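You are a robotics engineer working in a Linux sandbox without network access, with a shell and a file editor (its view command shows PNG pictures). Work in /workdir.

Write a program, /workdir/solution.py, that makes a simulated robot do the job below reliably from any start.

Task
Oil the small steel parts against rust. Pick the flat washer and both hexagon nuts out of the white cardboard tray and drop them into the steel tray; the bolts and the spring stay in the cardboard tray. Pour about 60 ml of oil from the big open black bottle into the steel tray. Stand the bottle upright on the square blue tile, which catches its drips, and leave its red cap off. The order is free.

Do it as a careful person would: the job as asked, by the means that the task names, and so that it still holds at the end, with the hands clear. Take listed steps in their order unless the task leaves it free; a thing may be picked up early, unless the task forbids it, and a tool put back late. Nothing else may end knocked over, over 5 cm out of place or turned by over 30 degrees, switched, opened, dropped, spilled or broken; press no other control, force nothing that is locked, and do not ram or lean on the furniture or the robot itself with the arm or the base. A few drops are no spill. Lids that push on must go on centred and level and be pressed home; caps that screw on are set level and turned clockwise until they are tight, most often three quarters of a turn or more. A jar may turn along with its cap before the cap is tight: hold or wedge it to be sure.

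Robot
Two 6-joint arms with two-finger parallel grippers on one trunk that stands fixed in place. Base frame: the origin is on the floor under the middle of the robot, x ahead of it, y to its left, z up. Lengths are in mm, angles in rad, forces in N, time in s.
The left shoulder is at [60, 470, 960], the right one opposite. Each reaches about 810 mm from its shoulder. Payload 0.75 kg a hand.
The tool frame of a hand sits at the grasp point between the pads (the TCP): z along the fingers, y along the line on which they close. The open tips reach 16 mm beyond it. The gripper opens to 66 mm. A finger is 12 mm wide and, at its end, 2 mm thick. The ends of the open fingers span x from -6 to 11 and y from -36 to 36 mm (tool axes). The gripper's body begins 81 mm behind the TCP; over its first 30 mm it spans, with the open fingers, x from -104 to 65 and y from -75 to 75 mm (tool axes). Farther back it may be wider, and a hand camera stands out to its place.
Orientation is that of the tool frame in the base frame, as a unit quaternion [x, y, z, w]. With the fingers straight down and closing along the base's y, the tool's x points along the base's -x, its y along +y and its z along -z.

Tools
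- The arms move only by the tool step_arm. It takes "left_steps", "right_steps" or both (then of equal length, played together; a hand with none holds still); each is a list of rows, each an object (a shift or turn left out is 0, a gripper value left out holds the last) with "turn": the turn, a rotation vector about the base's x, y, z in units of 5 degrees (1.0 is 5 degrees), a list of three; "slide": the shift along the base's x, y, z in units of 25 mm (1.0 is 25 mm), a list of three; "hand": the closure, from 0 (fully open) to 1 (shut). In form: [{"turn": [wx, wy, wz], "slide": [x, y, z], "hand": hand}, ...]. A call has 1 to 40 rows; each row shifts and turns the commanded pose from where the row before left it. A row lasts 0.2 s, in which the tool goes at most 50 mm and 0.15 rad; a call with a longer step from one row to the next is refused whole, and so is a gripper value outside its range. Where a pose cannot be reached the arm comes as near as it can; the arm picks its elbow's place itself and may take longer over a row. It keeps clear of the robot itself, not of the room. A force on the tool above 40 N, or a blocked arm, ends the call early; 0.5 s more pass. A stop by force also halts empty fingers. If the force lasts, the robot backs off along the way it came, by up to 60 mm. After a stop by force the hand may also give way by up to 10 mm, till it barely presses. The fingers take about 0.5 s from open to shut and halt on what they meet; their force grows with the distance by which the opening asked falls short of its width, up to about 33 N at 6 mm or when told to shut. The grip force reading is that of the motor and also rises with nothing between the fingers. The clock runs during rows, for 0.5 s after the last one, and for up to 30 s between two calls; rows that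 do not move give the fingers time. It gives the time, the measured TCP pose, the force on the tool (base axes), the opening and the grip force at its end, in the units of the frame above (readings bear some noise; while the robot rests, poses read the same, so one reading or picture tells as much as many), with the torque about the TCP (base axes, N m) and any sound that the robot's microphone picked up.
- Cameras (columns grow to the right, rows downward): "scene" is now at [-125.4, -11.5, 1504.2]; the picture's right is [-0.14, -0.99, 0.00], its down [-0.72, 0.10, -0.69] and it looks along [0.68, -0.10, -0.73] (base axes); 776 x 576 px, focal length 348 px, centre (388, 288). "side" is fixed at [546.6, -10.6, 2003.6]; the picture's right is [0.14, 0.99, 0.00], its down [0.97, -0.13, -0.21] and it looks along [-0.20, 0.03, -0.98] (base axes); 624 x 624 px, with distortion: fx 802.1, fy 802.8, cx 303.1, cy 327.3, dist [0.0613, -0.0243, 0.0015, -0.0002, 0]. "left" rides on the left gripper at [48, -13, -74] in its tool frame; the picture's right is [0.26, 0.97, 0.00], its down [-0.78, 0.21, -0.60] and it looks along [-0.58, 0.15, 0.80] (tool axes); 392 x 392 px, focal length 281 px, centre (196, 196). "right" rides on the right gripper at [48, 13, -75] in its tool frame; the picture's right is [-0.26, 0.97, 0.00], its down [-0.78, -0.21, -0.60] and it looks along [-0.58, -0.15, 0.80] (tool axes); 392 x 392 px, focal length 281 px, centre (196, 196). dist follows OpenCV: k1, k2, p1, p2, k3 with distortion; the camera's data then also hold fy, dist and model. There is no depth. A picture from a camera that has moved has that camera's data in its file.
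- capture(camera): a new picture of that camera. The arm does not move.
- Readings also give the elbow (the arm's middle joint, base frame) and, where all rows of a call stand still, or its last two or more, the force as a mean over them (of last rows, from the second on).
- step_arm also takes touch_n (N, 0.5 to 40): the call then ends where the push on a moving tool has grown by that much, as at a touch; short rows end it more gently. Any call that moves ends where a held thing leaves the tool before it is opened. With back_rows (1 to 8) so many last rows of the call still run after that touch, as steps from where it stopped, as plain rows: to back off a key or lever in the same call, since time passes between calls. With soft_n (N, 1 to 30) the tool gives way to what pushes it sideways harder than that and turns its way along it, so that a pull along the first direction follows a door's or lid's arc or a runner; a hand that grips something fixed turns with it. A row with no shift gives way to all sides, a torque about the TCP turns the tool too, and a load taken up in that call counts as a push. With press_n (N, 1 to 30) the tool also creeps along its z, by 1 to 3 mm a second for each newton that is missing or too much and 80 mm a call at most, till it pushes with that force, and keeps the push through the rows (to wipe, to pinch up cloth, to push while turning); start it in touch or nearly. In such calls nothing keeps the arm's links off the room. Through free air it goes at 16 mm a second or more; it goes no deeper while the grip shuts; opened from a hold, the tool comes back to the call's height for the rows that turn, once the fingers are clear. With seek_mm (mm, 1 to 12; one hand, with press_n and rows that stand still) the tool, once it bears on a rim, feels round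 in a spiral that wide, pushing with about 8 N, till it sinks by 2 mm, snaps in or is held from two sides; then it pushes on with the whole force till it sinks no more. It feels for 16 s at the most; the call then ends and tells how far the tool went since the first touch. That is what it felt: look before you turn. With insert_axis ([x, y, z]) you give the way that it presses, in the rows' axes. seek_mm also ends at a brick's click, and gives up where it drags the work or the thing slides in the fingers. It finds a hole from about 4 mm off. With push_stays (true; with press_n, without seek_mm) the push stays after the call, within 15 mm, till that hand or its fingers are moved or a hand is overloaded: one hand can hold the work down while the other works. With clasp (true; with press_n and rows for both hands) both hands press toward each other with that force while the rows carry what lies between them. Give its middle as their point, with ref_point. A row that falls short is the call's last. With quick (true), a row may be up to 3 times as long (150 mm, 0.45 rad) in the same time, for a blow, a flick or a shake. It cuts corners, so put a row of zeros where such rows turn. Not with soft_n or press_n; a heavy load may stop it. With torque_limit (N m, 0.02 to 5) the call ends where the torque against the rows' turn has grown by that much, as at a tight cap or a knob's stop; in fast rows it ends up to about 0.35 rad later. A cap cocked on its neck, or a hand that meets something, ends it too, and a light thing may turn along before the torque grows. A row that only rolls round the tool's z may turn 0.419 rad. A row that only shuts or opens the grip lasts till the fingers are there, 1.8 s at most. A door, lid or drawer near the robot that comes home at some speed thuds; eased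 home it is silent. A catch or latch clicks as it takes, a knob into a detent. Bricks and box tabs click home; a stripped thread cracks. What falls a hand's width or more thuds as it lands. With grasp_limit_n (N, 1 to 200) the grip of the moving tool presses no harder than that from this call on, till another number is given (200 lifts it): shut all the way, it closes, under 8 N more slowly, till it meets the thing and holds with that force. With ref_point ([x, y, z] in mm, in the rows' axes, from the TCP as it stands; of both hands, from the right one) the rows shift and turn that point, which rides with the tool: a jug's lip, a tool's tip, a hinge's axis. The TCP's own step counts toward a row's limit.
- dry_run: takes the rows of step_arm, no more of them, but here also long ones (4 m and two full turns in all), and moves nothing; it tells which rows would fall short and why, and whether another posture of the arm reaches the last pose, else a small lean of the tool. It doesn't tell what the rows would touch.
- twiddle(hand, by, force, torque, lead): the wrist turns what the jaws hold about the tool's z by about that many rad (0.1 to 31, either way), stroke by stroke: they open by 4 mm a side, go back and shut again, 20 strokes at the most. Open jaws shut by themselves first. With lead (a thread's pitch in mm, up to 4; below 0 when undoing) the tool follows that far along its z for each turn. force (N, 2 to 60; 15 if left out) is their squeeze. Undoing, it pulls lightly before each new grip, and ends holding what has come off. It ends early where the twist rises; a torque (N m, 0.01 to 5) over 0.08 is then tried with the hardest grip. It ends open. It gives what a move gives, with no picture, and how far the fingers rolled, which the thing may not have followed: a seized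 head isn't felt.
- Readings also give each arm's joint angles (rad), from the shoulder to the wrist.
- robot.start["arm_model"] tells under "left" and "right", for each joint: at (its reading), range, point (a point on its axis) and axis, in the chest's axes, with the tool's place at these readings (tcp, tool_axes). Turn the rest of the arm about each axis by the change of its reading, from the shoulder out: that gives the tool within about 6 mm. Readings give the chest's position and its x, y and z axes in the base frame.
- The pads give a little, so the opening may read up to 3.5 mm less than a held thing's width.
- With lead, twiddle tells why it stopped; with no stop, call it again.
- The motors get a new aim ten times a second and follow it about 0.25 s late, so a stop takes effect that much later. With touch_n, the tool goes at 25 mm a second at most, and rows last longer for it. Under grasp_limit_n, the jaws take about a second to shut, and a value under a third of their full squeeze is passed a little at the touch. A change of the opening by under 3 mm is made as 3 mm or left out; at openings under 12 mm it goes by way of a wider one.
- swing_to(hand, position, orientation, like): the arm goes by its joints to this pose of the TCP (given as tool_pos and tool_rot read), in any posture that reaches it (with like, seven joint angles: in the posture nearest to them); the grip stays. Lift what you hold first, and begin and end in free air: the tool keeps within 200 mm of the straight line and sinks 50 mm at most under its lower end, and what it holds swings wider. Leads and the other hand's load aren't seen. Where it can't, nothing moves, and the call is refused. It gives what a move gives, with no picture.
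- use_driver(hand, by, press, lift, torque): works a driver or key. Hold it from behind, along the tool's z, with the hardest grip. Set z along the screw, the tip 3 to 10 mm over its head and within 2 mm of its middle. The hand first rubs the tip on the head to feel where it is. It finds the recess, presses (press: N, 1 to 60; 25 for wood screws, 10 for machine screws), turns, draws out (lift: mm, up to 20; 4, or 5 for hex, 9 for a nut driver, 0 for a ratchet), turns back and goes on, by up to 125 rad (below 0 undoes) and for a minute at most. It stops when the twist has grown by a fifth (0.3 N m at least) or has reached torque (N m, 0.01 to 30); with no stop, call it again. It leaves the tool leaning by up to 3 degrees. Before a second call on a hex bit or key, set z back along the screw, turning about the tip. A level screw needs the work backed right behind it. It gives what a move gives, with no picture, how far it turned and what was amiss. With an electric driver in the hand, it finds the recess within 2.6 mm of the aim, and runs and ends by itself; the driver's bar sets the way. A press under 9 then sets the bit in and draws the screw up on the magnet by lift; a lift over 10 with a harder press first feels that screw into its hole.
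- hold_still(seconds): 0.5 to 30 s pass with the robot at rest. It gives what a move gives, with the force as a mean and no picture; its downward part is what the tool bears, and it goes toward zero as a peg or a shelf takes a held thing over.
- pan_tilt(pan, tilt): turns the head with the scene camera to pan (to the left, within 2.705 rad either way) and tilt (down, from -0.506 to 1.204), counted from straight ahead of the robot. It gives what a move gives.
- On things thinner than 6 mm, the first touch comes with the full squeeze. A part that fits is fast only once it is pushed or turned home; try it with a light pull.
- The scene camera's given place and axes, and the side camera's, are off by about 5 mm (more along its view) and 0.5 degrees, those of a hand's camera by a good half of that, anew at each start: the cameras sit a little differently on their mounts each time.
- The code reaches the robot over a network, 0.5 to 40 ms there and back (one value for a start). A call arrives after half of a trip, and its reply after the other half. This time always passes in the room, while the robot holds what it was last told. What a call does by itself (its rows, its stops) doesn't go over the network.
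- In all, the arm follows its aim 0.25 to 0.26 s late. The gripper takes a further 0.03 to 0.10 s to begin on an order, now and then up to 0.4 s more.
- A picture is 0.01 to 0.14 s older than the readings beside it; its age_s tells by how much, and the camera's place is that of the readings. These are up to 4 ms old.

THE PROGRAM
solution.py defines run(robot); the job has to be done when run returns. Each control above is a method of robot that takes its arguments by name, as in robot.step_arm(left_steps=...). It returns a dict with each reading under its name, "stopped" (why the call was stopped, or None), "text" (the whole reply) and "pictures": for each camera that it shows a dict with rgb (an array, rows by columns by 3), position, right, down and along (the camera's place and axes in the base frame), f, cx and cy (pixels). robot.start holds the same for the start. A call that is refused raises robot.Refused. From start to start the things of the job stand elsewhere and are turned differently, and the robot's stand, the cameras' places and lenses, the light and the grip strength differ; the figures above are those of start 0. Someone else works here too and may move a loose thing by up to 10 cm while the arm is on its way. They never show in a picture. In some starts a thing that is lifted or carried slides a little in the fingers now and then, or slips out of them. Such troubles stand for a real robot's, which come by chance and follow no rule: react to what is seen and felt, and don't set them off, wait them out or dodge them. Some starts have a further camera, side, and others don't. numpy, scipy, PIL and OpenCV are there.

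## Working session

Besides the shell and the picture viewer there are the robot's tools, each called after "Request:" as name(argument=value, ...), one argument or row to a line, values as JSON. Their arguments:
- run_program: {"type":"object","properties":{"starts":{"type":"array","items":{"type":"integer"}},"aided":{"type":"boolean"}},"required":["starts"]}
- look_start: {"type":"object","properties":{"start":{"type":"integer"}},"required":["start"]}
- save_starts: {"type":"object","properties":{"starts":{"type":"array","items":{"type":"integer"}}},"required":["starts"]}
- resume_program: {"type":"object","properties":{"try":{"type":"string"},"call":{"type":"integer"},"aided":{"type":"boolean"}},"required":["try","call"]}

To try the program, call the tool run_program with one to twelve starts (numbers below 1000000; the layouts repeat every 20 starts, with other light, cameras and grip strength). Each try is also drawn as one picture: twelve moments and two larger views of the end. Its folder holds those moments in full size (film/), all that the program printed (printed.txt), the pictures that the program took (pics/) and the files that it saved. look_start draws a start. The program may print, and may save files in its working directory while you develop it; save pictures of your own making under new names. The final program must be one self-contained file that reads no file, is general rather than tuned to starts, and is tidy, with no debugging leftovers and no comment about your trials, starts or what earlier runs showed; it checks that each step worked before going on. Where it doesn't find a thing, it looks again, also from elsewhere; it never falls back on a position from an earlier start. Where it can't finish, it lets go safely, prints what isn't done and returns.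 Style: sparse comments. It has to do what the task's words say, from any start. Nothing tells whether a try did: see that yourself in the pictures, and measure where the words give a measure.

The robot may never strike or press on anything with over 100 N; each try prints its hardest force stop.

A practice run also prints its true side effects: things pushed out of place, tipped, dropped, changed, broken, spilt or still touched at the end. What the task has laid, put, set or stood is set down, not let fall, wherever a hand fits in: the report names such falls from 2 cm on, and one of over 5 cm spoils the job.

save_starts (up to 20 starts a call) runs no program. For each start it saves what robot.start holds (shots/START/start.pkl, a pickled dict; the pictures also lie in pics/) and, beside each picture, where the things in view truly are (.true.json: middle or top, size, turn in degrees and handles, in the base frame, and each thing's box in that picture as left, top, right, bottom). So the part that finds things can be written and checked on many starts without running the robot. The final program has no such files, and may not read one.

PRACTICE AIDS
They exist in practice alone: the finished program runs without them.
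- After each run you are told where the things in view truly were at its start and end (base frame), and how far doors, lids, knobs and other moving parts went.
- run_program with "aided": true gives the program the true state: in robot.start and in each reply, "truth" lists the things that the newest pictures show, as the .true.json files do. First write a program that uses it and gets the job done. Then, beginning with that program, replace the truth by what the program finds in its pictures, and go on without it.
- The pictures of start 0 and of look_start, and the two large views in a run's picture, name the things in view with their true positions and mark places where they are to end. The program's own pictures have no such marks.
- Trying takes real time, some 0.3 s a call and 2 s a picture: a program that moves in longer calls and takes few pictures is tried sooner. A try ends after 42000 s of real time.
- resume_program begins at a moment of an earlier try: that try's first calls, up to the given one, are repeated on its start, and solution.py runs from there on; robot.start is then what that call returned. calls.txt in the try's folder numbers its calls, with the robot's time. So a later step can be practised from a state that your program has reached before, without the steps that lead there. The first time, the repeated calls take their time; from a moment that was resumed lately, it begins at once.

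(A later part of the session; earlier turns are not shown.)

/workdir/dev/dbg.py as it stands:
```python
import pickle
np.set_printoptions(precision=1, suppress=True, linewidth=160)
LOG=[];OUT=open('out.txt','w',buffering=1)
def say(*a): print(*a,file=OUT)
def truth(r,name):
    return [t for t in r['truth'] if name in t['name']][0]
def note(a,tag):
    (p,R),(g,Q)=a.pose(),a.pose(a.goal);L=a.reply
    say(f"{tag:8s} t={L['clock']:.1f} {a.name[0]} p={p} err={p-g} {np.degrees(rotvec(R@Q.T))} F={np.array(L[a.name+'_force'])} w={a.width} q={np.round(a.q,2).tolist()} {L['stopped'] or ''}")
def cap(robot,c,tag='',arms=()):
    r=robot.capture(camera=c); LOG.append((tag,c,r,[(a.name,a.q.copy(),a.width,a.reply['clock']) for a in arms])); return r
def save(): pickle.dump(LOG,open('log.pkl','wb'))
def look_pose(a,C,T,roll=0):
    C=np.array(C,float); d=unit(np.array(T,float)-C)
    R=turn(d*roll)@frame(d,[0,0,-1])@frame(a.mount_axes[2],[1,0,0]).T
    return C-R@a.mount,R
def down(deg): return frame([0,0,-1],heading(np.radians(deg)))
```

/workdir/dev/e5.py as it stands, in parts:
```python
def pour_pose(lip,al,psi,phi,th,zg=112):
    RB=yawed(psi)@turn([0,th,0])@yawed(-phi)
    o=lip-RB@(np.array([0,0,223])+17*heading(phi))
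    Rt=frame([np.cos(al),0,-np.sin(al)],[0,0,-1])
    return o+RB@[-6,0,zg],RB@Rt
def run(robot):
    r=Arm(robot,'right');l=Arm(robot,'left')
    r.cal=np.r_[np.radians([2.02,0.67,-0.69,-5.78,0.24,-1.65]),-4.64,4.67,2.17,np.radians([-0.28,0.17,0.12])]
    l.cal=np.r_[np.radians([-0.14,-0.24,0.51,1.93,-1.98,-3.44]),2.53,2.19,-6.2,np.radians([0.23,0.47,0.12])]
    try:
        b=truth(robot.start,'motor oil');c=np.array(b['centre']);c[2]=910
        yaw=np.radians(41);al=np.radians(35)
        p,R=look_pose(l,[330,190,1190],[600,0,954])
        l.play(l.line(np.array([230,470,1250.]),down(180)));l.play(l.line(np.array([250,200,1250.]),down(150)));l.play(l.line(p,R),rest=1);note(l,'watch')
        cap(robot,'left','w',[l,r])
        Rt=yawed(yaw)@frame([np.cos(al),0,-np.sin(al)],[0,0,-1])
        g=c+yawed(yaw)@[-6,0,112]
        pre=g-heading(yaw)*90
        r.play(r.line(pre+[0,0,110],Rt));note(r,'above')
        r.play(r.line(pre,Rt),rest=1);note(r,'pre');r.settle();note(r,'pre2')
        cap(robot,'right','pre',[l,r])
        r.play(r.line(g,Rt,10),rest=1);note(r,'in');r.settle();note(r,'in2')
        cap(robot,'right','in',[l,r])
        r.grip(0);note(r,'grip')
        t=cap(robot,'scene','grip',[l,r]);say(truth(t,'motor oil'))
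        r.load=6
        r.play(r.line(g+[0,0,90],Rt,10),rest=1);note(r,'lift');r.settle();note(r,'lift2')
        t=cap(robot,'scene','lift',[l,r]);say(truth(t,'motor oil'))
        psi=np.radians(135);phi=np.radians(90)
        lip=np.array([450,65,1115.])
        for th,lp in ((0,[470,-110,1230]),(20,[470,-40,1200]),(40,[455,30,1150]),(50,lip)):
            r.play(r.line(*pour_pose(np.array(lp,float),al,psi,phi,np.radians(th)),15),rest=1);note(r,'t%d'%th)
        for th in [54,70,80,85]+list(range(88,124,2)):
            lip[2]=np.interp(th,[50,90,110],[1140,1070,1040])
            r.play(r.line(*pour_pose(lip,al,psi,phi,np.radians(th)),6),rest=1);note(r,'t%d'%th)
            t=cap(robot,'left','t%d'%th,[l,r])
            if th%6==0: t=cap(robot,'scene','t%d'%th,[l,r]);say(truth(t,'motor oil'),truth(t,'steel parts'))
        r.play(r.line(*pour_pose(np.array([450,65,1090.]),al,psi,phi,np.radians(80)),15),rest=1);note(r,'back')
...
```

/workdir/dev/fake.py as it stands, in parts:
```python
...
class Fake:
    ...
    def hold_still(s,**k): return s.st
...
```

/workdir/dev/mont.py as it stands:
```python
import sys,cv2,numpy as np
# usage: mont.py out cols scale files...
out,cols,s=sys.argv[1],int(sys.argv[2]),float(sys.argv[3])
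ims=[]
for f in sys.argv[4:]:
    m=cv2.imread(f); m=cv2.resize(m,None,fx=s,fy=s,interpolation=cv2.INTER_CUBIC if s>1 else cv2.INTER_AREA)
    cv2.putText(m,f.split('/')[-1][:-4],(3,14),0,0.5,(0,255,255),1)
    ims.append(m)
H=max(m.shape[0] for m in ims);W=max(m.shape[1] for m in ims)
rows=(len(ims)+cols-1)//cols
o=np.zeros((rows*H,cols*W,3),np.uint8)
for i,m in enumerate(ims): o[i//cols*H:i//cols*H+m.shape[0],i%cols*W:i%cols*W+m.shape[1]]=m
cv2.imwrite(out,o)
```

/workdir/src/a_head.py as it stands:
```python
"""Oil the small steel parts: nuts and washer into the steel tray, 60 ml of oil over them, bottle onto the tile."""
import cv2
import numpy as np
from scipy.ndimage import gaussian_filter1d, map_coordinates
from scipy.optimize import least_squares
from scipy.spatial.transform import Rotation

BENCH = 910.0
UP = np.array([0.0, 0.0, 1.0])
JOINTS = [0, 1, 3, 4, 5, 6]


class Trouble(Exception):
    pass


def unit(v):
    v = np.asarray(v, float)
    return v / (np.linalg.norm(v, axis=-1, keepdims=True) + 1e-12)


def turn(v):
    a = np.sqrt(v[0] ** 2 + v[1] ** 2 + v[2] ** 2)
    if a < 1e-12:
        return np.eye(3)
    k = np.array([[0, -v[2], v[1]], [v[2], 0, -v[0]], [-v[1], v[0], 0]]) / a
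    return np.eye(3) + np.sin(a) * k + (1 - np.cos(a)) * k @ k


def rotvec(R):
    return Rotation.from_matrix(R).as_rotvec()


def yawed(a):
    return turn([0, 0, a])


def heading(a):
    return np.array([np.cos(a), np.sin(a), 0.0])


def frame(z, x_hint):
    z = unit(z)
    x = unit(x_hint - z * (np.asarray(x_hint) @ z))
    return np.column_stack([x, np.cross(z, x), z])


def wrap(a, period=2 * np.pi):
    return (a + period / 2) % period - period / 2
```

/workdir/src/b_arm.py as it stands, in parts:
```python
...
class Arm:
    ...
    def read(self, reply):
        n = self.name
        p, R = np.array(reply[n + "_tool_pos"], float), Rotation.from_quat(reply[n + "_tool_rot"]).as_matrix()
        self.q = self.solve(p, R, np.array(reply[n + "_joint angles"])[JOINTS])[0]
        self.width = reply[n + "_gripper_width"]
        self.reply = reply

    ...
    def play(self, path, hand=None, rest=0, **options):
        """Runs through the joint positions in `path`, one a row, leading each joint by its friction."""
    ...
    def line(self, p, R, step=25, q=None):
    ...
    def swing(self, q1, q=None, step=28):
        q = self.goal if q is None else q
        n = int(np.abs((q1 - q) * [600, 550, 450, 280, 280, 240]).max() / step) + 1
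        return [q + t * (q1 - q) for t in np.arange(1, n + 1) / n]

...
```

```bash
cd /workdir && python3 - <<'EOF'
s=open('dev/e5.py').read()
s=s.replace("l.play(l.line(np.array([230,470,1250.]),down(180)));l.play(l.line(np.array([250,200,1250.]),down(150)));","h=np.array([0,-0.45,1.33,0,2.05,0]);l.play(l.swing(h)+l.swing(h+[1,0,0,0,0,0],h));")
open('dev/e5.py','w').write(s)
EOF
cat src/a_head.py src/b_arm.py dev/dbg.py dev/e5.py > solution.py; python3 dev/fake.py 2 50 | grep -v name
```

```text
watch    t=9.0 l p=[ 392.4  146.6 1124.8] err=[  5.7  -2.5 -10.3] [0.3 0.9 0.4] F=[0.5 0.1 0.3] w=66.0 q=[0.71, 0.15, 1.2, 0.13, 1.48, 0.13] 
above    t=12.1 r p=[ 406.8 -220.9 1124.1] err=[ 0.3  2.1 -7.9] [-0.3  0.8  0.2] F=[0.7 0.6 1. ] w=66.0 q=[0.53, -0.32, 1.96, 0.34, 0.57, -0.26] 
pre      t=13.8 r p=[ 408. -225. 1022.] err=[ 1.5 -2.1  0. ] [ 0.  -0.  -0.3] F=[0.7 0.6 1. ] w=66.0 q=[0.52, -0.23, 2.25, 0.74, 0.21, -0.69] 
pre2     t=17.4 r p=[ 408.  -225.1 1022. ] err=[ 1.5 -2.1  0. ] [ 0.  -0.  -0.3] F=[0.7 0.6 1. ] w=66.0 q=[0.52, -0.23, 2.25, 0.74, 0.21, -0.69] 
in       t=19.9 r p=[ 474.7 -159.6 1026.3] err=[0.3 4.3 4.3] [ 0.  -0.3  0.6] F=[0.7 0.6 1. ] w=66.0 q=[0.57, 0.05, 1.92, 0.53, 0.23, -0.46] 
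in2      t=23.5 r p=[ 476.  -158.7 1012.9] err=[ 1.5  5.2 -9.1] [-0.8  0.9  0.6] F=[0.7 0.6 1. ] w=66.0 q=[0.57, 0.07, 1.92, 0.53, 0.23, -0.46] 
grip     t=24.6 r p=[ 476.  -158.7 1012.9] err=[ 1.5  5.2 -9.1] [-0.8  0.9  0.6] F=[0.7 0.6 1. ] w=0.0 q=[0.57, 0.07, 1.92, 0.53, 0.23, -0.46] 
lift     t=27.3 r p=[ 472.3 -169.3 1130.3] err=[-2.2 -5.4 18.3] [ 1.1 -1.7 -0.3] F=[0.7 0.6 1. ] w=0.0 q=[0.56, -0.06, 1.71, 0.3, 0.51, -0.21] 
lift2    t=31.5 r p=[ 473.8 -168.1 1142. ] err=[-0.7 -4.2 30. ] [ 1.9 -2.9 -0.3] F=[0.7 0.6 1. ] w=0.0 q=[0.56, -0.07, 1.69, 0.3, 0.5, -0.21] 
t0       t=33.0 r p=[ 479.4 -119.3 1099. ] err=[  1.6   7.  -20. ] [-0.9  2.   0.5] F=[0.7 0.6 1. ] w=0.0 q=[0.62, 0.09, 1.59, 0.33, 0.55, -0.24] 
t20      t=34.9 r p=[ 504.9  -83.1 1101.4] err=[ 1.1 -0.7 -0.1] [-0.3 -0.3 -0.1] F=[0.7 0.6 1. ] w=0.0 q=[0.75, 0.22, 1.45, -0.32, 0.52, 0.1] 
t40      t=36.8 r p=[ 510.5  -33.8 1075.1] err=[ 0.1  0.1 -0.8] [-0.1  0.  -0. ] F=[0.7 0.6 1. ] w=0.0 q=[0.89, 0.39, 1.35, -0.9, 0.6, 0.4] 
t50      t=38.1 r p=[ 513.7   -7.  1056.2] err=[ 0.1  0.1 -0.5] [-0.  0. -0.] F=[0.7 0.6 1. ] w=0.0 q=[0.94, 0.5, 1.27, -1.12, 0.67, 0.49] 
t54      t=39.8 r p=[ 512.5  -15.2 1109.4] err=[-3.8 -5.4 27.9] [ 2.3 -0.9 -0. ] F=[0.7 0.6 1. ] w=0.0 q=[0.94, 0.45, 1.23, -1.1, 0.71, 0.39] 
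t70      t=43.1 r p=[ 524.9  -15.3 1044.7] err=[  1.3   1.8 -38.3] [-3.5  1.7  0.1] F=[0.7 0.6 1. ] w=0.0 q=[0.95, 0.56, 1.31, -1.43, 0.76, 0.45] 
t80      t=45.6 r p=[ 525.5  -19.  1085.1] err=[ 0.4 -0.4  0.1] [-0.1 -0.  -0. ] F=[0.7 0.6 1. ] w=0.0 q=[0.96, 0.53, 1.31, -1.59, 0.81, 0.45] 
t85      t=47.1 r p=[ 525.3  -18.8 1086. ] err=[ 0.3 -0.3 -0. ] [-0. -0. -0.] F=[0.7 0.6 1. ] w=0.0 q=[0.96, 0.54, 1.32, -1.67, 0.84, 0.45] 
t88      t=48.4 r p=[ 525.1  -18.6 1086.6] err=[ 0.5 -0.5 -0. ] [ 0.   0.  -0.1] F=[0.7 0.6 1. ] w=0.0 q=[0.96, 0.55, 1.33, -1.72, 0.86, 0.45] 
t90      t=49.5 r p=[ 524.5  -18.  1087. ] err=[ 0.2 -0.3 -0. ] [-0.3 -0.1 -0. ] F=[0.7 0.6 1. ] w=0.0 q=[0.97, 0.55, 1.34, -1.75, 0.87, 0.45] 
t92      t=50.6 r p=[ 523.8  -17.3 1087.9] err=[ 0.  0. -0.] [-0.3 -0.1 -0. ] F=[0.7 0.6 1. ] w=0.0 q=[0.97, 0.56, 1.34, -1.78, 0.88, 0.44] 
t94      t=51.7 r p=[ 523.7  -17.2 1088.7] err=[ 0.5 -0.5 -0. ] [-0.3 -0.1 -0.1] F=[0.7 0.6 1. ] w=0.0 q=[0.97, 0.56, 1.34, -1.81, 0.89, 0.44] 
t96      t=52.8 r p=[ 522.8  -16.3 1089.5] err=[ 0.2 -0.2 -0. ] [-0.3 -0.1 -0.1] F=[0.7 0.6 1. ] w=0.0 q=[0.97, 0.57, 1.35, -1.84, 0.9, 0.43] 
t98      t=53.9 r p=[ 521.8  -15.3 1090.3] err=[ 0.  0. -0.] [-0.3 -0.1 -0. ] F=[0.7 0.6 1. ] w=0.0 q=[0.97, 0.57, 1.35, -1.87, 0.92, 0.43] 
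t100     t=55.0 r p=[ 521.5  -15.  1091. ] err=[ 0.5 -0.5 -0. ] [-0.3 -0.1 -0.1] F=[0.7 0.6 1. ] w=0.0 q=[0.97, 0.58, 1.36, -1.89, 0.93, 0.42] 
t102     t=56.1 r p=[ 520.3  -13.8 1091.7] err=[ 0.2 -0.2 -0. ] [-0.3 -0.1 -0.1] F=[0.7 0.6 1. ] w=0.0 q=[0.97, 0.58, 1.36, -1.92, 0.94, 0.41] 
t104     t=57.2 r p=[ 519.   -12.5 1092.3] err=[ 0.  0. -0.] [-0.3 -0.1 -0. ] F=[0.7 0.6 1. ] w=0.0 q=[0.97, 0.58, 1.36, -1.95, 0.95, 0.41] 
t106     t=58.3 r p=[ 518.4  -11.9 1092.9] err=[ 0.5 -0.5 -0. ] [-0.3 -0.1 -0.1] F=[0.7 0.6 1. ] w=0.0 q=[0.97, 0.59, 1.37, -1.98, 0.96, 0.4] 
t108     t=59.4 r p=[ 516.9  -10.4 1093.5] err=[ 0.2 -0.2 -0. ] [-0.3 -0.1 -0.1] F=[0.7 0.6 1. ] w=0.0 q=[0.98, 0.59, 1.37, -2.0, 0.98, 0.39] 
t110     t=60.5 r p=[ 515.4   -8.9 1093.9] err=[ 0.  0. -0.] [-0.  0. -0.] F=[0.7 0.6 1. ] w=0.0 q=[0.98, 0.6, 1.37, -2.03, 0.99, 0.39] 
t112     t=61.6 r p=[ 514.4   -8.1 1097.7] err=[ 0.4 -0.6  0.4] [ 0.  -0.  -0.1] F=[0.7 0.6 1. ] w=0.0 q=[0.98, 0.6, 1.37, -2.05, 1.0, 0.37] 
t114     t=62.7 r p=[ 512.7   -6.3 1100.7] err=[ 0.2 -0.3  0. ] [-0.  0. -0.] F=[0.7 0.6 1. ] w=0.0 q=[0.98, 0.6, 1.37, -2.07, 1.0, 0.36] 
t116     t=63.8 r p=[ 511.    -4.6 1103.6] err=[-0.  -0.  -0.3] [-0.  0. -0.] F=[0.7 0.6 1. ] w=0.0 q=[0.98, 0.6, 1.37, -2.1, 1.01, 0.34] 
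t118     t=64.9 r p=[ 509.7   -3.5 1107.2] err=[ 0.3 -0.6  0.1] [-0.   0.  -0.1] F=[0.7 0.6 1. ] w=0.0 q=[0.98, 0.6, 1.37, -2.12, 1.02, 0.32] 
t120     t=66.0 r p=[ 508.6   -0.3 1120.9] err=[ 0.9  0.9 10.7] [ 1.3 -0.8 -0. ] F=[0.7 0.6 1. ] w=0.0 q=[0.98, 0.6, 1.35, -2.14, 1.03, 0.3] 
t122     t=67.1 r p=[ 505.9    0.6 1113.2] err=[ 0.  0. -0.] [-0.  0.  0.] F=[0.7 0.6 1. ] w=0.0 q=[0.98, 0.6, 1.37, -2.16, 1.03, 0.29] 
back     t=70.4 r p=[ 524.7  -23.4 1125.2] err=[-0.5 -4.8 37.8] [ 4.2 -1.4  0.2] F=[0.7 0.6 1. ] w=0.0 q=[0.95, 0.48, 1.28, -1.57, 0.8, 0.45] 
46 calls 70.4000000000003
```

Request:
run_program(
  starts=[2],
  aided=true,
)

```text
start 2: the program ran to its end; ended at 73 s after 83 calls; force stops 0; side effects: oil bottle tipped; oil bottle is still touched; picture: runs/008_start2/film.png
truly, at the start (base frame, mm): M10 washer middle [320.0, 129.0, 915.0], turned -83.0 degrees; steel parts tray middle [490.0, 80.0, 973.0], turned 180.0 degrees; M10 nut middle [297.0, 51.0, 918.0], turned -85.0 degrees; M10 nut middle [313.0, 159.0, 918.0], turned -86.0 degrees; motor oil bottle middle [479.0, -160.0, 1021.0], turned -139.0 degrees; wall tile middle [306.0, -177.0, 914.0], turned -177.0 degrees; front catch of the bit case middle [367.0, 338.0, 1166.0], turned to -0.0 degrees (shut 0.0, open 80.0); bit case middle [450.0, 374.0, 1052.0], turned -90.0 degrees; oil filter middle [350.0, 590.0, 945.0], turned -180.0 degrees; bit case lid middle [450.0, 309.0, 1033.0], turned to -0.0 degrees (shut 0.0, open 88.0); rear catch of the bit case middle [533.0, 338.0, 1166.0], turned to -0.0 degrees (shut 0.0, open 80.0); planter trough middle [548.0, -470.0, 985.0], turned -90.0 degrees; threadlock bottle middle [350.0, 700.0, 945.0], turned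 -180.0 degrees; lid middle [400.0, 260.0, 921.0], turned -180.0 degrees; brake pad middle [470.0, 647.0, 915.0], turned -180.0 degrees; M8 x 40 bolt middle [287.0, 143.0, 921.0], turned -80.0 degrees
truly, at the end (base frame, mm): M10 washer middle [319.0, 129.0, 915.0], turned -83.0 degrees; steel parts tray middle [490.0, 82.0, 973.0], turned -179.0 degrees; M10 nut middle [296.0, 51.0, 918.0], turned -85.0 degrees; M10 nut middle [313.0, 159.0, 918.0], turned -86.0 degrees; motor oil bottle middle [531.0, -12.0, 1089.0], turned -135.0 degrees; wall tile middle [306.0, -177.0, 914.0], turned -177.0 degrees; M8 x 30 bolt middle [453.0, 131.0, 961.0], turned 178.0 degrees; 42 mm ball bearing middle [497.0, 115.0, 960.0], turned 178.0 degrees; front catch of the bit case middle [367.0, 338.0, 1166.0], turned to -0.0 degrees (shut 0.0, open 80.0); bit case lid middle [450.0, 309.0, 1033.0], turned to -0.0 degrees (shut 0.0, open 88.0); orange rag middle [672.0, 6.0, 942.0], turned -71.0 degrees; 30 mm spring middle [319.0, 93.0, 921.0], turned -88.0 degrees; cardboard parts tray middle [330.0, 80.0, 930.0], turned -84.0 degrees; M8 x 40 bolt middle [287.0, 143.0, 921.0], turned -80.0 degrees; lid middle [400.0, 260.0, 921.0], turned -180.0 degrees; M8 x 40 bolt middle [295.0, 89.0, 921.0], turned -80.0 degrees
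truly, parts that move: front catch of the bit case turns from 0 (shut) to 80 (open) degrees: -0 at the start, -0 to -0 on the way, -0 at the end; bit case lid turns from 0 (shut) to 88 (open) degrees: -0 at the start, -0 to -0 on the way, -0 at the end; rear catch of the bit case turns from 0 (shut) to 80 (open) degrees: -0 at the start, -0 to -0 on the way, -0 at the end
```

```bash
cd /workdir && d=$(ls -d runs/*_start2 | tail -1); echo $d; cut -c1-260 $d/out.txt | tail -34; python3 dev/mont.py v/m.png 5 1 $(ls $d/pics/*left*.png | tail -20)
```

```text
runs/008_start2
t0       t=33.7 r p=[ 477.1 -124.4 1123.1] err=[-0.7  1.8  4.1] [ 0.1 -0.2  0.2] F=[-16.1  -9.6 -12.8] w=55.2 q=[0.62, 0.05, 1.58, 0.31, 0.56, -0.23] 
t20      t=35.6 r p=[ 505.2  -82.  1100.7] err=[ 1.3  0.4 -0.8] [ 0.2  0.3 -0.2] F=[-13.9 -16.3 -11. ] w=55.2 q=[0.75, 0.22, 1.45, -0.3, 0.52, 0.09] 
t40      t=37.6 r p=[ 509.6  -33.1 1072.8] err=[-0.8  0.8 -3.1] [0.1 0.2 0.4] F=[-11.9 -19.   -7.1] w=55.2 q=[0.89, 0.39, 1.36, -0.9, 0.59, 0.41] 
t50      t=38.9 r p=[ 515.2   -8.1 1061.2] err=[ 1.6 -1.   4.5] [ 0.3 -0.1 -0.4] F=[-12.8 -22.3  -4.6] w=55.2 q=[0.94, 0.5, 1.26, -1.11, 0.68, 0.48] 
t54      t=40.6 r p=[ 514.4   -6.3 1072.8] err=[-2.   3.5 -8.7] [0.2 0.8 0.1] F=[  2.8   0.9 -11.5] w=55.2 q=[0.95, 0.5, 1.23, -1.11, 0.71, 0.41] 
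{'name': 'motor oil bottle', 'centre': [520.0, -1.0, 1072.0], 'size': [117.0, 58.0, 223.0], 'yaw': -135.0, 'tilt': 54, 'foot_top_z': [982.0, 1162.0]} {'name': 'steel parts tray', 'centre': [491.0, 82.0, 973.0], 'size': [270.0, 170.0, 45.0], 'yaw': -179.0, 'til
t70      t=43.8 r p=[ 522.9  -18.6 1081.7] err=[-0.7 -1.5 -1.3] [-0.4  0.2  0.2] F=[4.  3.5 2.3] w=55.2 q=[0.95, 0.51, 1.29, -1.42, 0.76, 0.44] 
t80      t=46.2 r p=[ 525.5  -17.7 1085.7] err=[0.4 0.9 0.7] [ 0.2 -0.1  0.1] F=[2.7 1.9 2.9] w=55.2 q=[0.96, 0.53, 1.31, -1.59, 0.81, 0.46] 
t85      t=47.8 r p=[ 524.2  -18.3 1085.6] err=[-0.8  0.2 -0.4] [-0.8 -0.3  0.5] F=[2.1 2.8 3.5] w=55.2 q=[0.96, 0.54, 1.34, -1.69, 0.83, 0.45] 
t88      t=49.1 r p=[ 525.4  -18.5 1085.9] err=[ 0.8 -0.4 -0.7] [ 0.3  0.1 -0.2] F=[ 1.2 -0.7  2.1] w=55.2 q=[0.96, 0.55, 1.33, -1.72, 0.86, 0.46] 
t90      t=50.3 r p=[ 524.3  -18.1 1088.8] err=[ 0.  -0.4  1.8] [ 0.3  0.1 -0.3] F=[2.9 1.9 3. ] w=55.2 q=[0.97, 0.55, 1.33, -1.74, 0.87, 0.44] 
{'name': 'motor oil bottle', 'centre': [530.0, -13.0, 1089.0], 'size': [117.0, 58.0, 223.0], 'yaw': -136.0, 'tilt': 90, 'foot_top_z': [1059.0, 1118.0]} {'name': 'steel parts tray', 'centre': [491.0, 82.0, 973.0], 'size': [270.0, 170.0, 45.0], 'yaw': -179.0, 't
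t92      t=51.5 r p=[ 523.6  -16.3 1087.2] err=[-0.1  0.9 -0.7] [-0.   0.1  0.3] F=[2.9 3.7 1.6] w=55.2 q=[0.97, 0.56, 1.34, -1.78, 0.88, 0.45] 
t94      t=52.6 r p=[ 522.8  -16.4 1088. ] err=[-0.4  0.3 -0.7] [-0.5 -0.3  0. ] F=[3.6 1.9 2.6] w=55.2 q=[0.97, 0.56, 1.35, -1.82, 0.9, 0.44] 
t96      t=53.8 r p=[ 522.3  -16.2 1089. ] err=[-0.2 -0.2 -0.5] [0.  0.4 0.1] F=[4.3 3.4 2.8] w=55.2 q=[0.97, 0.56, 1.35, -1.83, 0.9, 0.43] 
{'name': 'motor oil bottle', 'centre': [528.0, -11.0, 1089.0], 'size': [117.0, 58.0, 223.0], 'yaw': -135.0, 'tilt': 96, 'foot_top_z': [1047.0, 1131.0]} {'name': 'steel parts tray', 'centre': [491.0, 82.0, 973.0], 'size': [270.0, 170.0, 45.0], 'yaw': -179.0, 't
t98      t=54.9 r p=[ 522.4  -16.2 1089.7] err=[ 0.6 -0.9 -0.6] [-0.1 -0.1 -0.2] F=[ 0.  -3.2  1.8] w=55.2 q=[0.97, 0.57, 1.35, -1.87, 0.92, 0.43] 
t100     t=56.1 r p=[ 521.   -14.3 1091.3] err=[0.1 0.1 0.3] [-0.   0.1 -0.2] F=[-1.4 -4.7  0.9] w=55.2 q=[0.97, 0.58, 1.35, -1.89, 0.93, 0.42] 
t102     t=57.2 r p=[ 519.1  -12.9 1094.5] err=[-0.9  0.6  2.8] [ 0.2 -0.7  0.3] F=[3.2 3.1 4.2] w=55.1 q=[0.97, 0.58, 1.36, -1.94, 0.94, 0.43] 
{'name': 'motor oil bottle', 'centre': [525.0, -8.0, 1094.0], 'size': [117.0, 58.0, 223.0], 'yaw': -135.0, 'tilt': 103, 'foot_top_z': [1041.0, 1148.0]} {'name': 'steel parts tray', 'centre': [491.0, 82.0, 973.0], 'size': [270.0, 170.0, 45.0], 'yaw': -179.0, 't
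t104     t=58.4 r p=[ 519.5  -12.5 1091.8] err=[ 0.5  0.  -0.5] [-0.1  0.1  0.1] F=[ 0.2 -0.6  2.7] w=55.1 q=[0.97, 0.58, 1.36, -1.95, 0.95, 0.41] 
t106     t=59.6 r p=[ 517.7  -12.1 1090.5] err=[-0.2 -0.7 -2.4] [-0.1  0.4 -0.3] F=[-4.2 -7.9  1.7] w=55.1 q=[0.98, 0.59, 1.37, -1.97, 0.97, 0.4] 
t108     t=60.7 r p=[ 516.3   -9.5 1093.9] err=[-0.3  0.6  0.4] [-0.  -0.3  0.2] F=[-4.1 -6.8  2.3] w=55.1 q=[0.98, 0.59, 1.37, -2.01, 0.98, 0.4] 
{'name': 'motor oil bottle', 'centre': [522.0, -4.0, 1094.0], 'size': [117.0, 58.0, 223.0], 'yaw': -136.0, 'tilt': 109, 'foot_top_z': [1030.0, 1157.0]} {'name': 'steel parts tray', 'centre': [491.0, 82.0, 973.0], 'size': [270.0, 170.0, 45.0], 'yaw': -179.0, 't
t110     t=61.9 r p=[ 515.5   -8.9 1096.2] err=[0.1 0.  2.2] [0.5 0.1 0.4] F=[3.5 3.2 4.4] w=55.0 q=[0.98, 0.59, 1.37, -2.03, 0.98, 0.4] 
t112     t=63.1 r p=[ 514.1   -7.9 1096.2] err=[ 0.1 -0.4 -1.2] [-0.5  0.  -0.4] F=[ 0.1 -1.8  3.4] w=55.0 q=[0.98, 0.6, 1.37, -2.05, 1.0, 0.36] 
t114     t=64.2 r p=[ 512.4   -6.9 1101.6] err=[-0.2 -0.8  0.9] [0.2 0.  0.1] F=[ 9.  11.5 -6.6] w=55.0 q=[0.98, 0.6, 1.38, -2.07, 1.0, 0.36] 
{'name': 'motor oil bottle', 'centre': [518.0, -1.0, 1102.0], 'size': [117.0, 58.0, 223.0], 'yaw': -136.0, 'tilt': 114, 'foot_top_z': [1029.0, 1174.0]} {'name': 'steel parts tray', 'centre': [491.0, 82.0, 973.0], 'size': [270.0, 170.0, 45.0], 'yaw': -179.0, 't
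t116     t=65.4 r p=[ 511.    -4.  1108.2] err=[-0.1  0.5  4.3] [ 0.5 -0.2  0.1] F=[-11.7 -17.   -1.5] w=55.0 q=[0.98, 0.6, 1.36, -2.1, 1.01, 0.34] 
t118     t=66.8 r p=[ 509.2   -2.7 1103.9] err=[-0.2  0.2 -3.2] [-0.7 -0.1  0.1] F=[-1.5 -4.3  3.3] w=55.0 q=[0.98, 0.6, 1.38, -2.13, 1.02, 0.32] 
t120     t=68.0 r p=[ 507.8   -2.2 1114.5] err=[ 0.1 -1.   4.3] [ 0.5 -0.2  0.1] F=[  0.8  -1.7 -10. ] w=55.0 q=[0.98, 0.6, 1.37, -2.14, 1.02, 0.31] 
{'name': 'motor oil bottle', 'centre': [513.0, 4.0, 1115.0], 'size': [117.0, 58.0, 223.0], 'yaw': -136.0, 'tilt': 120, 'foot_top_z': [1033.0, 1196.0]} {'name': 'steel parts tray', 'centre': [491.0, 82.0, 973.0], 'size': [270.0, 170.0, 45.0], 'yaw': -179.0, 'ti
t122     t=69.1 r p=[ 505.8   -0.3 1119. ] err=[-0.2 -0.9  5.7] [ 1.  -0.2 -0.2] F=[ -8.3 -13.5   0.7] w=55.0 q=[0.98, 0.6, 1.36, -2.16, 1.04, 0.29] 
back     t=72.5 r p=[ 525.9  -17.5 1088.9] err=[0.7 1.1 1.4] [ 0.5  0.4 -0.1] F=[ -0.9   1.2 -11. ] w=55.0 q=[0.96, 0.53, 1.29, -1.57, 0.81, 0.43] 
```

View /workdir/v/m.png

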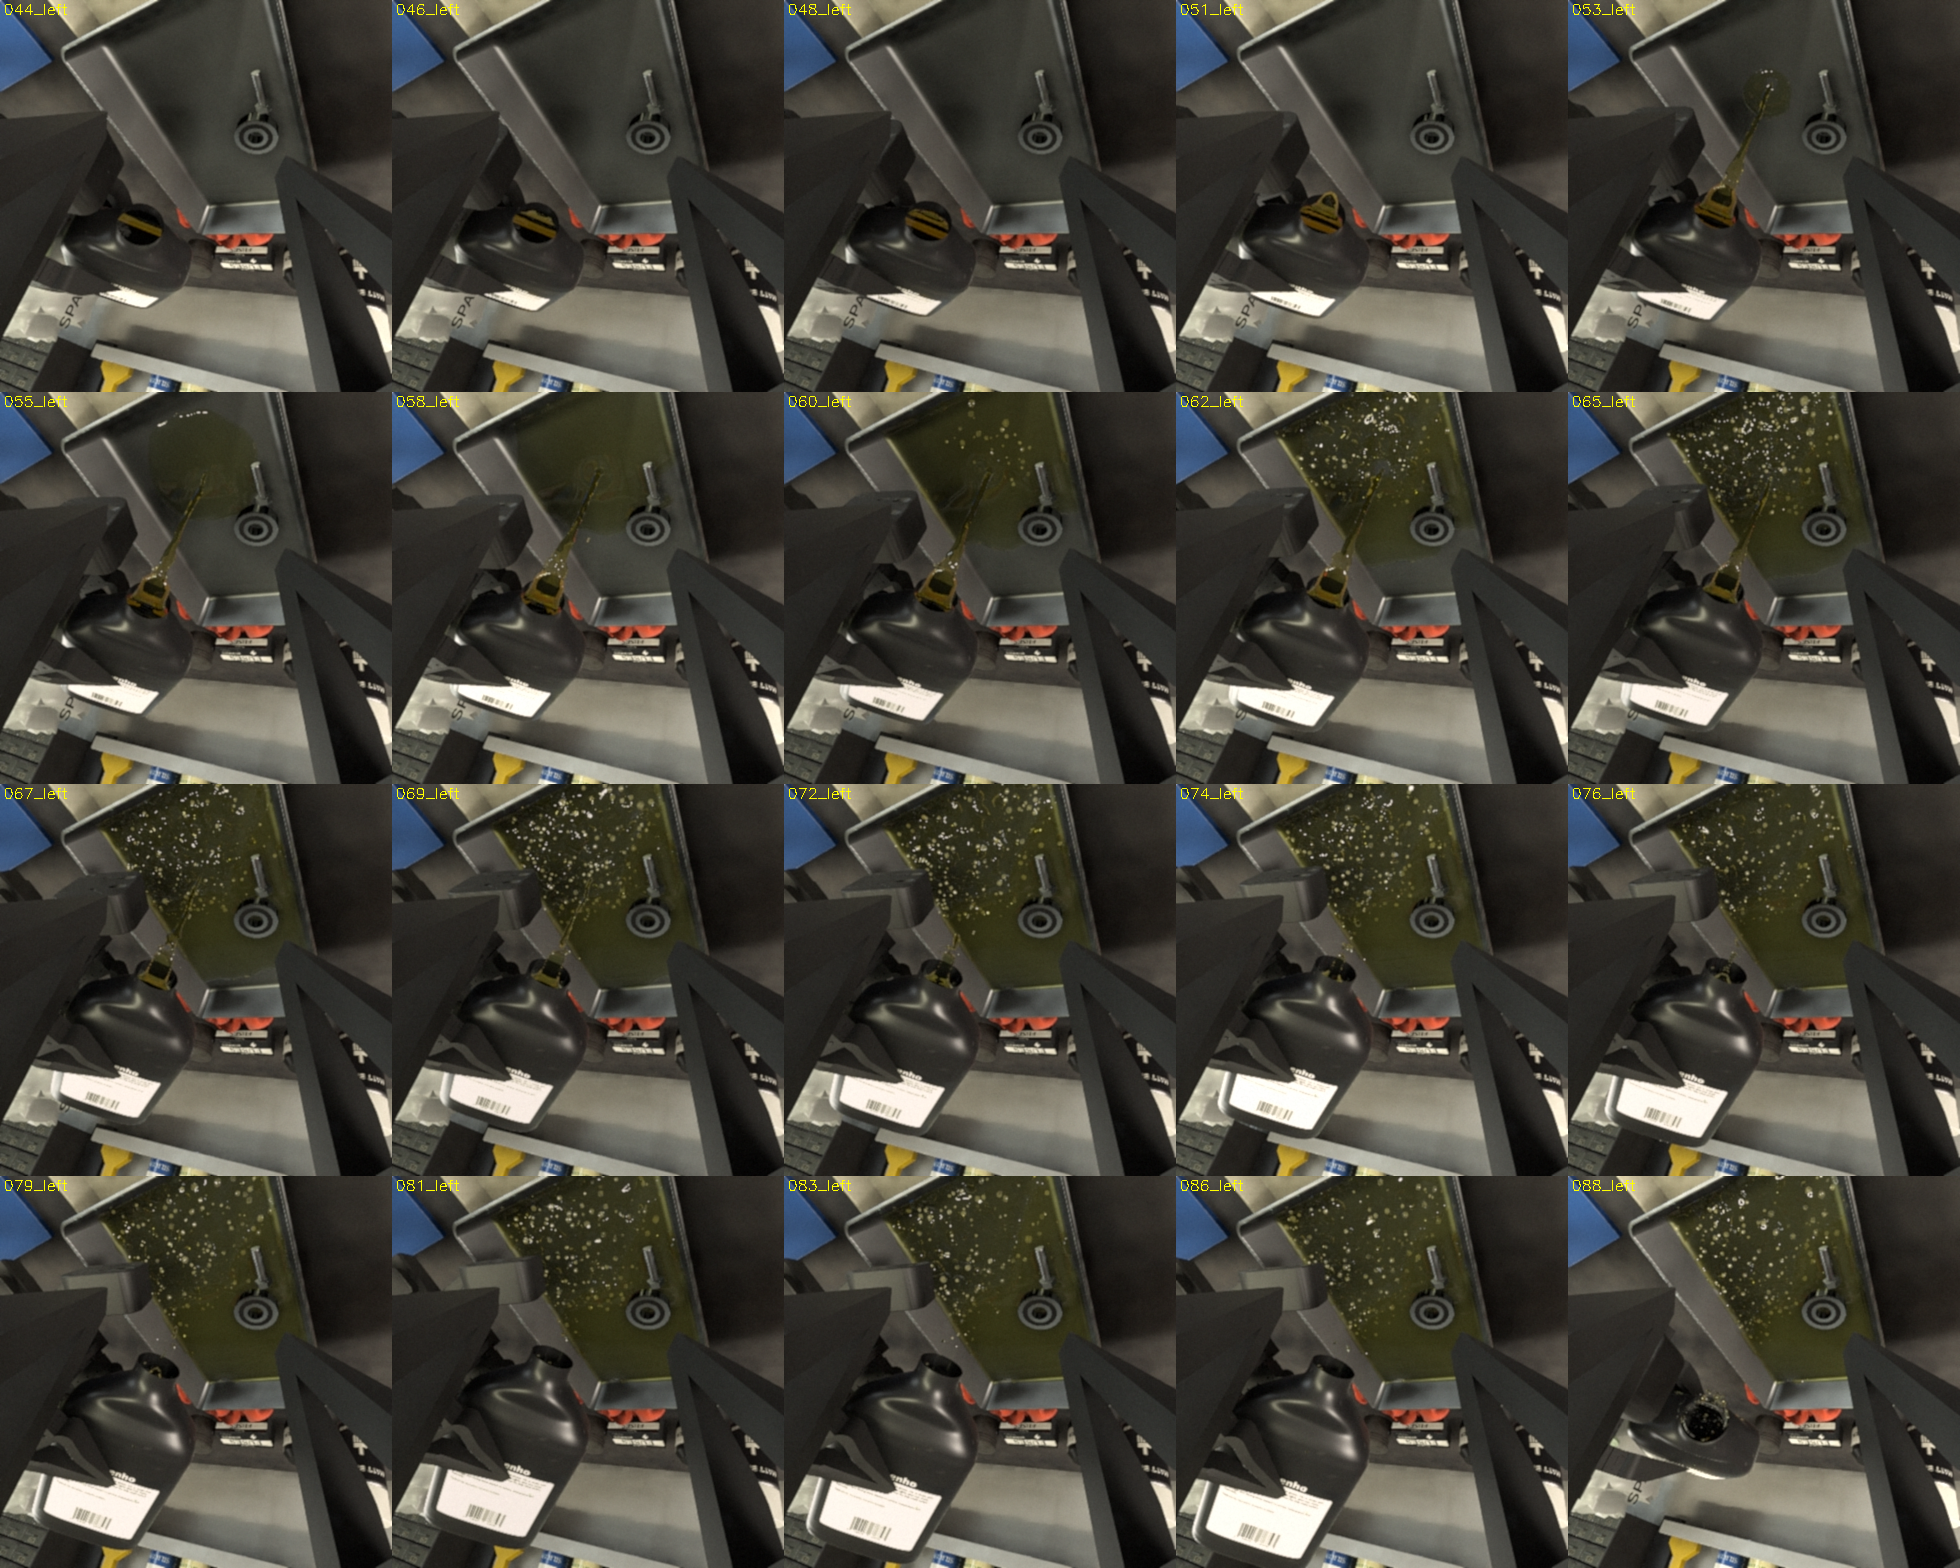

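```bash
cd /workdir && d=runs/008_start2/pics; python3 - <<'EOF'
import cv2,numpy as np
d='/workdir/runs/008_start2/pics/'
ims=[cv2.resize(cv2.imread(d+f'{n:03d}_left.png')[0:260,60:330],None,fx=2.4,fy=2.4,interpolation=cv2.INTER_CUBIC) for n in (48,51,53,55,58,60)]
ims=[np.uint8(255*(m/255.)**0.7) for m in ims]
cv2.imwrite('/workdir/v/m.png',np.vstack([np.hstack(ims[:3]),np.hstack(ims[3:])]))
EOF
```

```text
(no output)
```

View /workdir/v/m.png

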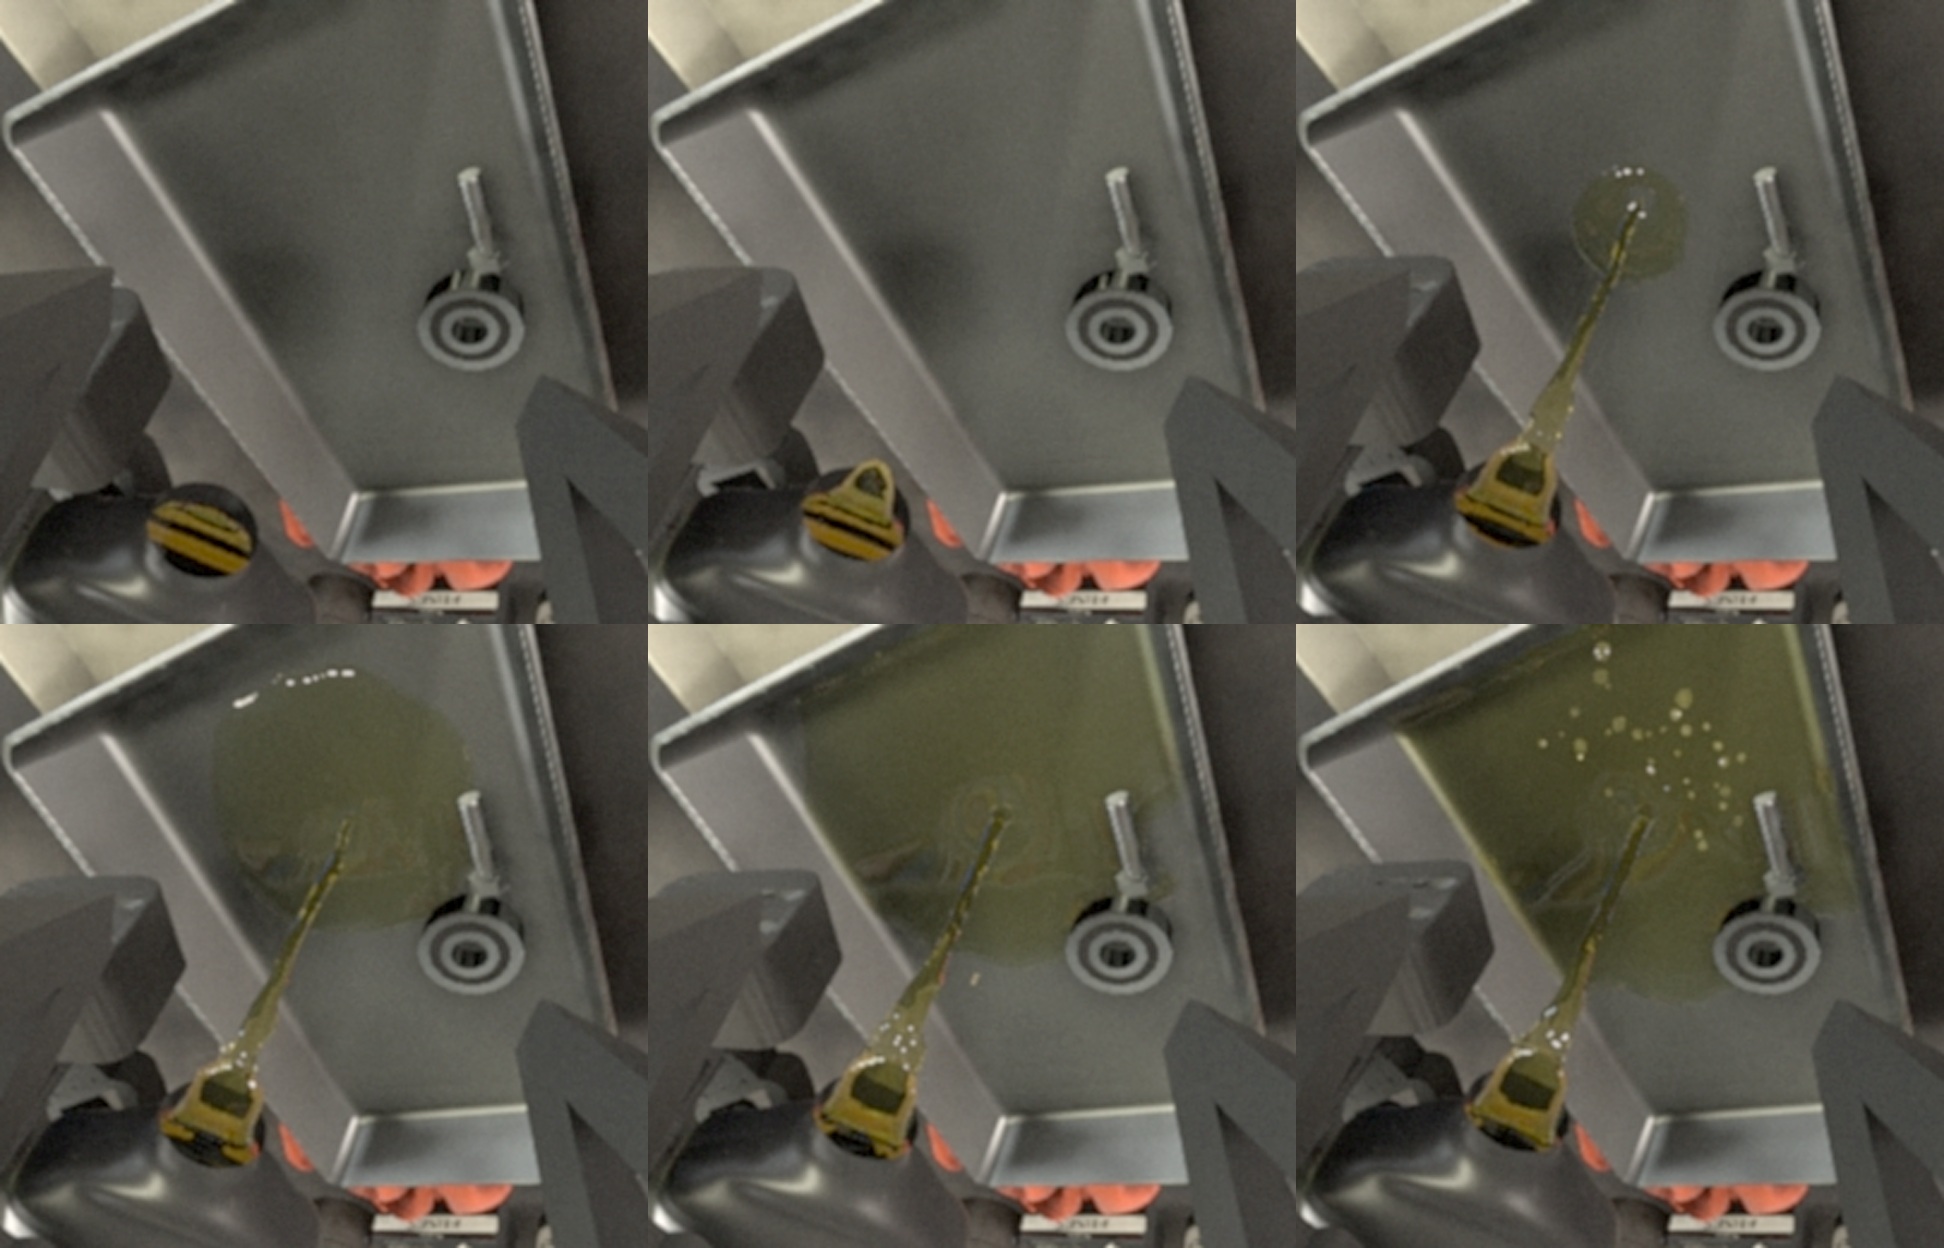

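```bash
cd /workdir
python3 - <<'EOF'
s=open('/workdir/dev/e5.py').read()
a=s.index("        lip=np.array([450,65,1115.])")
s=s[:a]+'''        lip=np.array([430,-130,1060.])
        for th,lp in ((0,[470,-150,1240]),(30,[450,-140,1210]),(60,[440,-130,1150]),(85,lip)):
            r.play(r.line(*pour_pose(np.array(lp,float),al,psi,phi,np.radians(th)),15),rest=1);note(r,'t%d'%th)
        for th in (95,105,125):
            r.play(r.line(*pour_pose(lip,al,psi,phi,np.radians(th)),3),rest=1);note(r,'t%d'%th)
            robot.hold_still(seconds=8)
        cap(robot,'scene','back',[l,r])
    finally: save()
'''
open('/workdir/dev/e6.py','w').write(s)
EOF
cat src/a_head.py src/b_arm.py dev/dbg.py dev/e6.py > solution.py; python3 dev/fake.py 2 5
```

```text
t60      t=37.6 r p=[ 514.3 -207.3 1090.9] err=[  4.5   0.9 -18.3] [-1.5  1.5 -0.7] F=[0.7 0.6 1. ] w=0.0 q=[0.65, 0.01, 1.91, -1.47, 0.44, 0.6] 
t85      t=39.9 r p=[ 505.  -213.5 1067.5] err=[-0.  -0.   0.3] [ 0. -0.  0.] F=[0.7 0.6 1. ] w=0.0 q=[0.69, 0.09, 2.11, -2.19, 0.76, 1.01] 
t95      t=43.6 r p=[ 502.9 -211.4 1086.8] err=[0.  0.  0.2] [-0.3 -0.1 -0. ] F=[0.7 0.6 1. ] w=0.0 q=[0.7, 0.09, 2.11, -2.26, 0.85, 0.91] 
t105     t=47.3 r p=[ 498.7 -207.3 1106. ] err=[ 0.2 -0.4  0.8] [ 0.1 -0.1 -0. ] F=[0.7 0.6 1. ] w=0.0 q=[0.71, 0.09, 2.11, -2.34, 0.93, 0.83] 
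t125     t=54.0 r p=[ 483.1 -191.9 1138.2] err=[-0.  -0.3  0.6] [ 0.  -0.1 -0. ] F=[0.7 0.6 1. ] w=0.0 q=[0.72, 0.1, 2.11, -2.51, 1.08, 0.63] 
26 calls 54.00000000000021
```

Request:
run_program(
  starts=[2],
  aided=true,
)

```text
start 2: the program ran to its end; ended at 79 s after 33 calls; force stops 0; side effects: oil bottle tipped; spilled 211 ml or g; oil bottle is still touched; something was spilt; picture: runs/009_start2/film.png
truly, at the start (base frame, mm): M10 washer middle [320.0, 129.0, 915.0], turned -83.0 degrees; steel parts tray middle [490.0, 80.0, 973.0], turned 180.0 degrees; M10 nut middle [297.0, 51.0, 918.0], turned -85.0 degrees; M10 nut middle [313.0, 159.0, 918.0], turned -86.0 degrees; motor oil bottle middle [479.0, -160.0, 1021.0], turned -139.0 degrees; wall tile middle [306.0, -177.0, 914.0], turned -177.0 degrees; front catch of the bit case middle [367.0, 338.0, 1166.0], turned to -0.0 degrees (shut 0.0, open 80.0); bit case middle [450.0, 374.0, 1052.0], turned -90.0 degrees; oil filter middle [350.0, 590.0, 945.0], turned -180.0 degrees; bit case lid middle [450.0, 309.0, 1033.0], turned to -0.0 degrees (shut 0.0, open 88.0); rear catch of the bit case middle [533.0, 338.0, 1166.0], turned to -0.0 degrees (shut 0.0, open 80.0); planter trough middle [548.0, -470.0, 985.0], turned -90.0 degrees; threadlock bottle middle [350.0, 700.0, 945.0], turned -180.0 degrees; lid middle [400.0, 260.0, 921.0], turned -180.0 degrees; brake pad middle [470.0, 647.0, 915.0], turned -180.0 degrees; M8 x 40 bolt middle [287.0, 143.0, 921.0], turned -80.0 degrees
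truly, at the end (base frame, mm): M10 washer middle [320.0, 129.0, 915.0], turned -83.0 degrees; steel parts tray middle [490.0, 80.0, 973.0], turned 180.0 degrees; M10 nut middle [297.0, 51.0, 918.0], turned -85.0 degrees; M10 nut middle [313.0, 159.0, 918.0], turned -86.0 degrees; motor oil bottle middle [484.0, -184.0, 1138.0], turned -135.0 degrees; wall tile middle [306.0, -177.0, 914.0], turned -177.0 degrees; M8 x 30 bolt middle [453.0, 129.0, 962.0], turned 177.0 degrees; front catch of the bit case middle [367.0, 338.0, 1166.0], turned to -0.0 degrees (shut 0.0, open 80.0); bit case lid middle [450.0, 309.0, 1033.0], turned to -0.0 degrees (shut 0.0, open 88.0); 42 mm ball bearing middle [497.0, 113.0, 961.0], turned 177.0 degrees; 30 mm spring middle [319.0, 93.0, 921.0], turned -88.0 degrees; cardboard parts tray middle [330.0, 80.0, 930.0], turned -84.0 degrees; M8 x 40 bolt middle [287.0, 143.0, 921.0], turned -80.0 degrees; lid middle [400.0, 260.0, 921.0], turned -180.0 degrees; M8 x 40 bolt middle [295.0, 89.0, 921.0], turned -80.0 degrees; rear catch of the bit case middle [533.0, 338.0, 1166.0], turned to -0.0 degrees (shut 0.0, open 80.0)
truly, parts that move: front catch of the bit case turns from 0 (shut) to 80 (open) degrees: -0 at the start, -0 to -0 on the way, -0 at the end; bit case lid turns from 0 (shut) to 88 (open) degrees: -0 at the start, -0 to -0 on the way, -0 at the end; rear catch of the bit case turns from 0 (shut) to 80 (open) degrees: -0 at the start, -0 to -0 on the way, -0 at the end
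```

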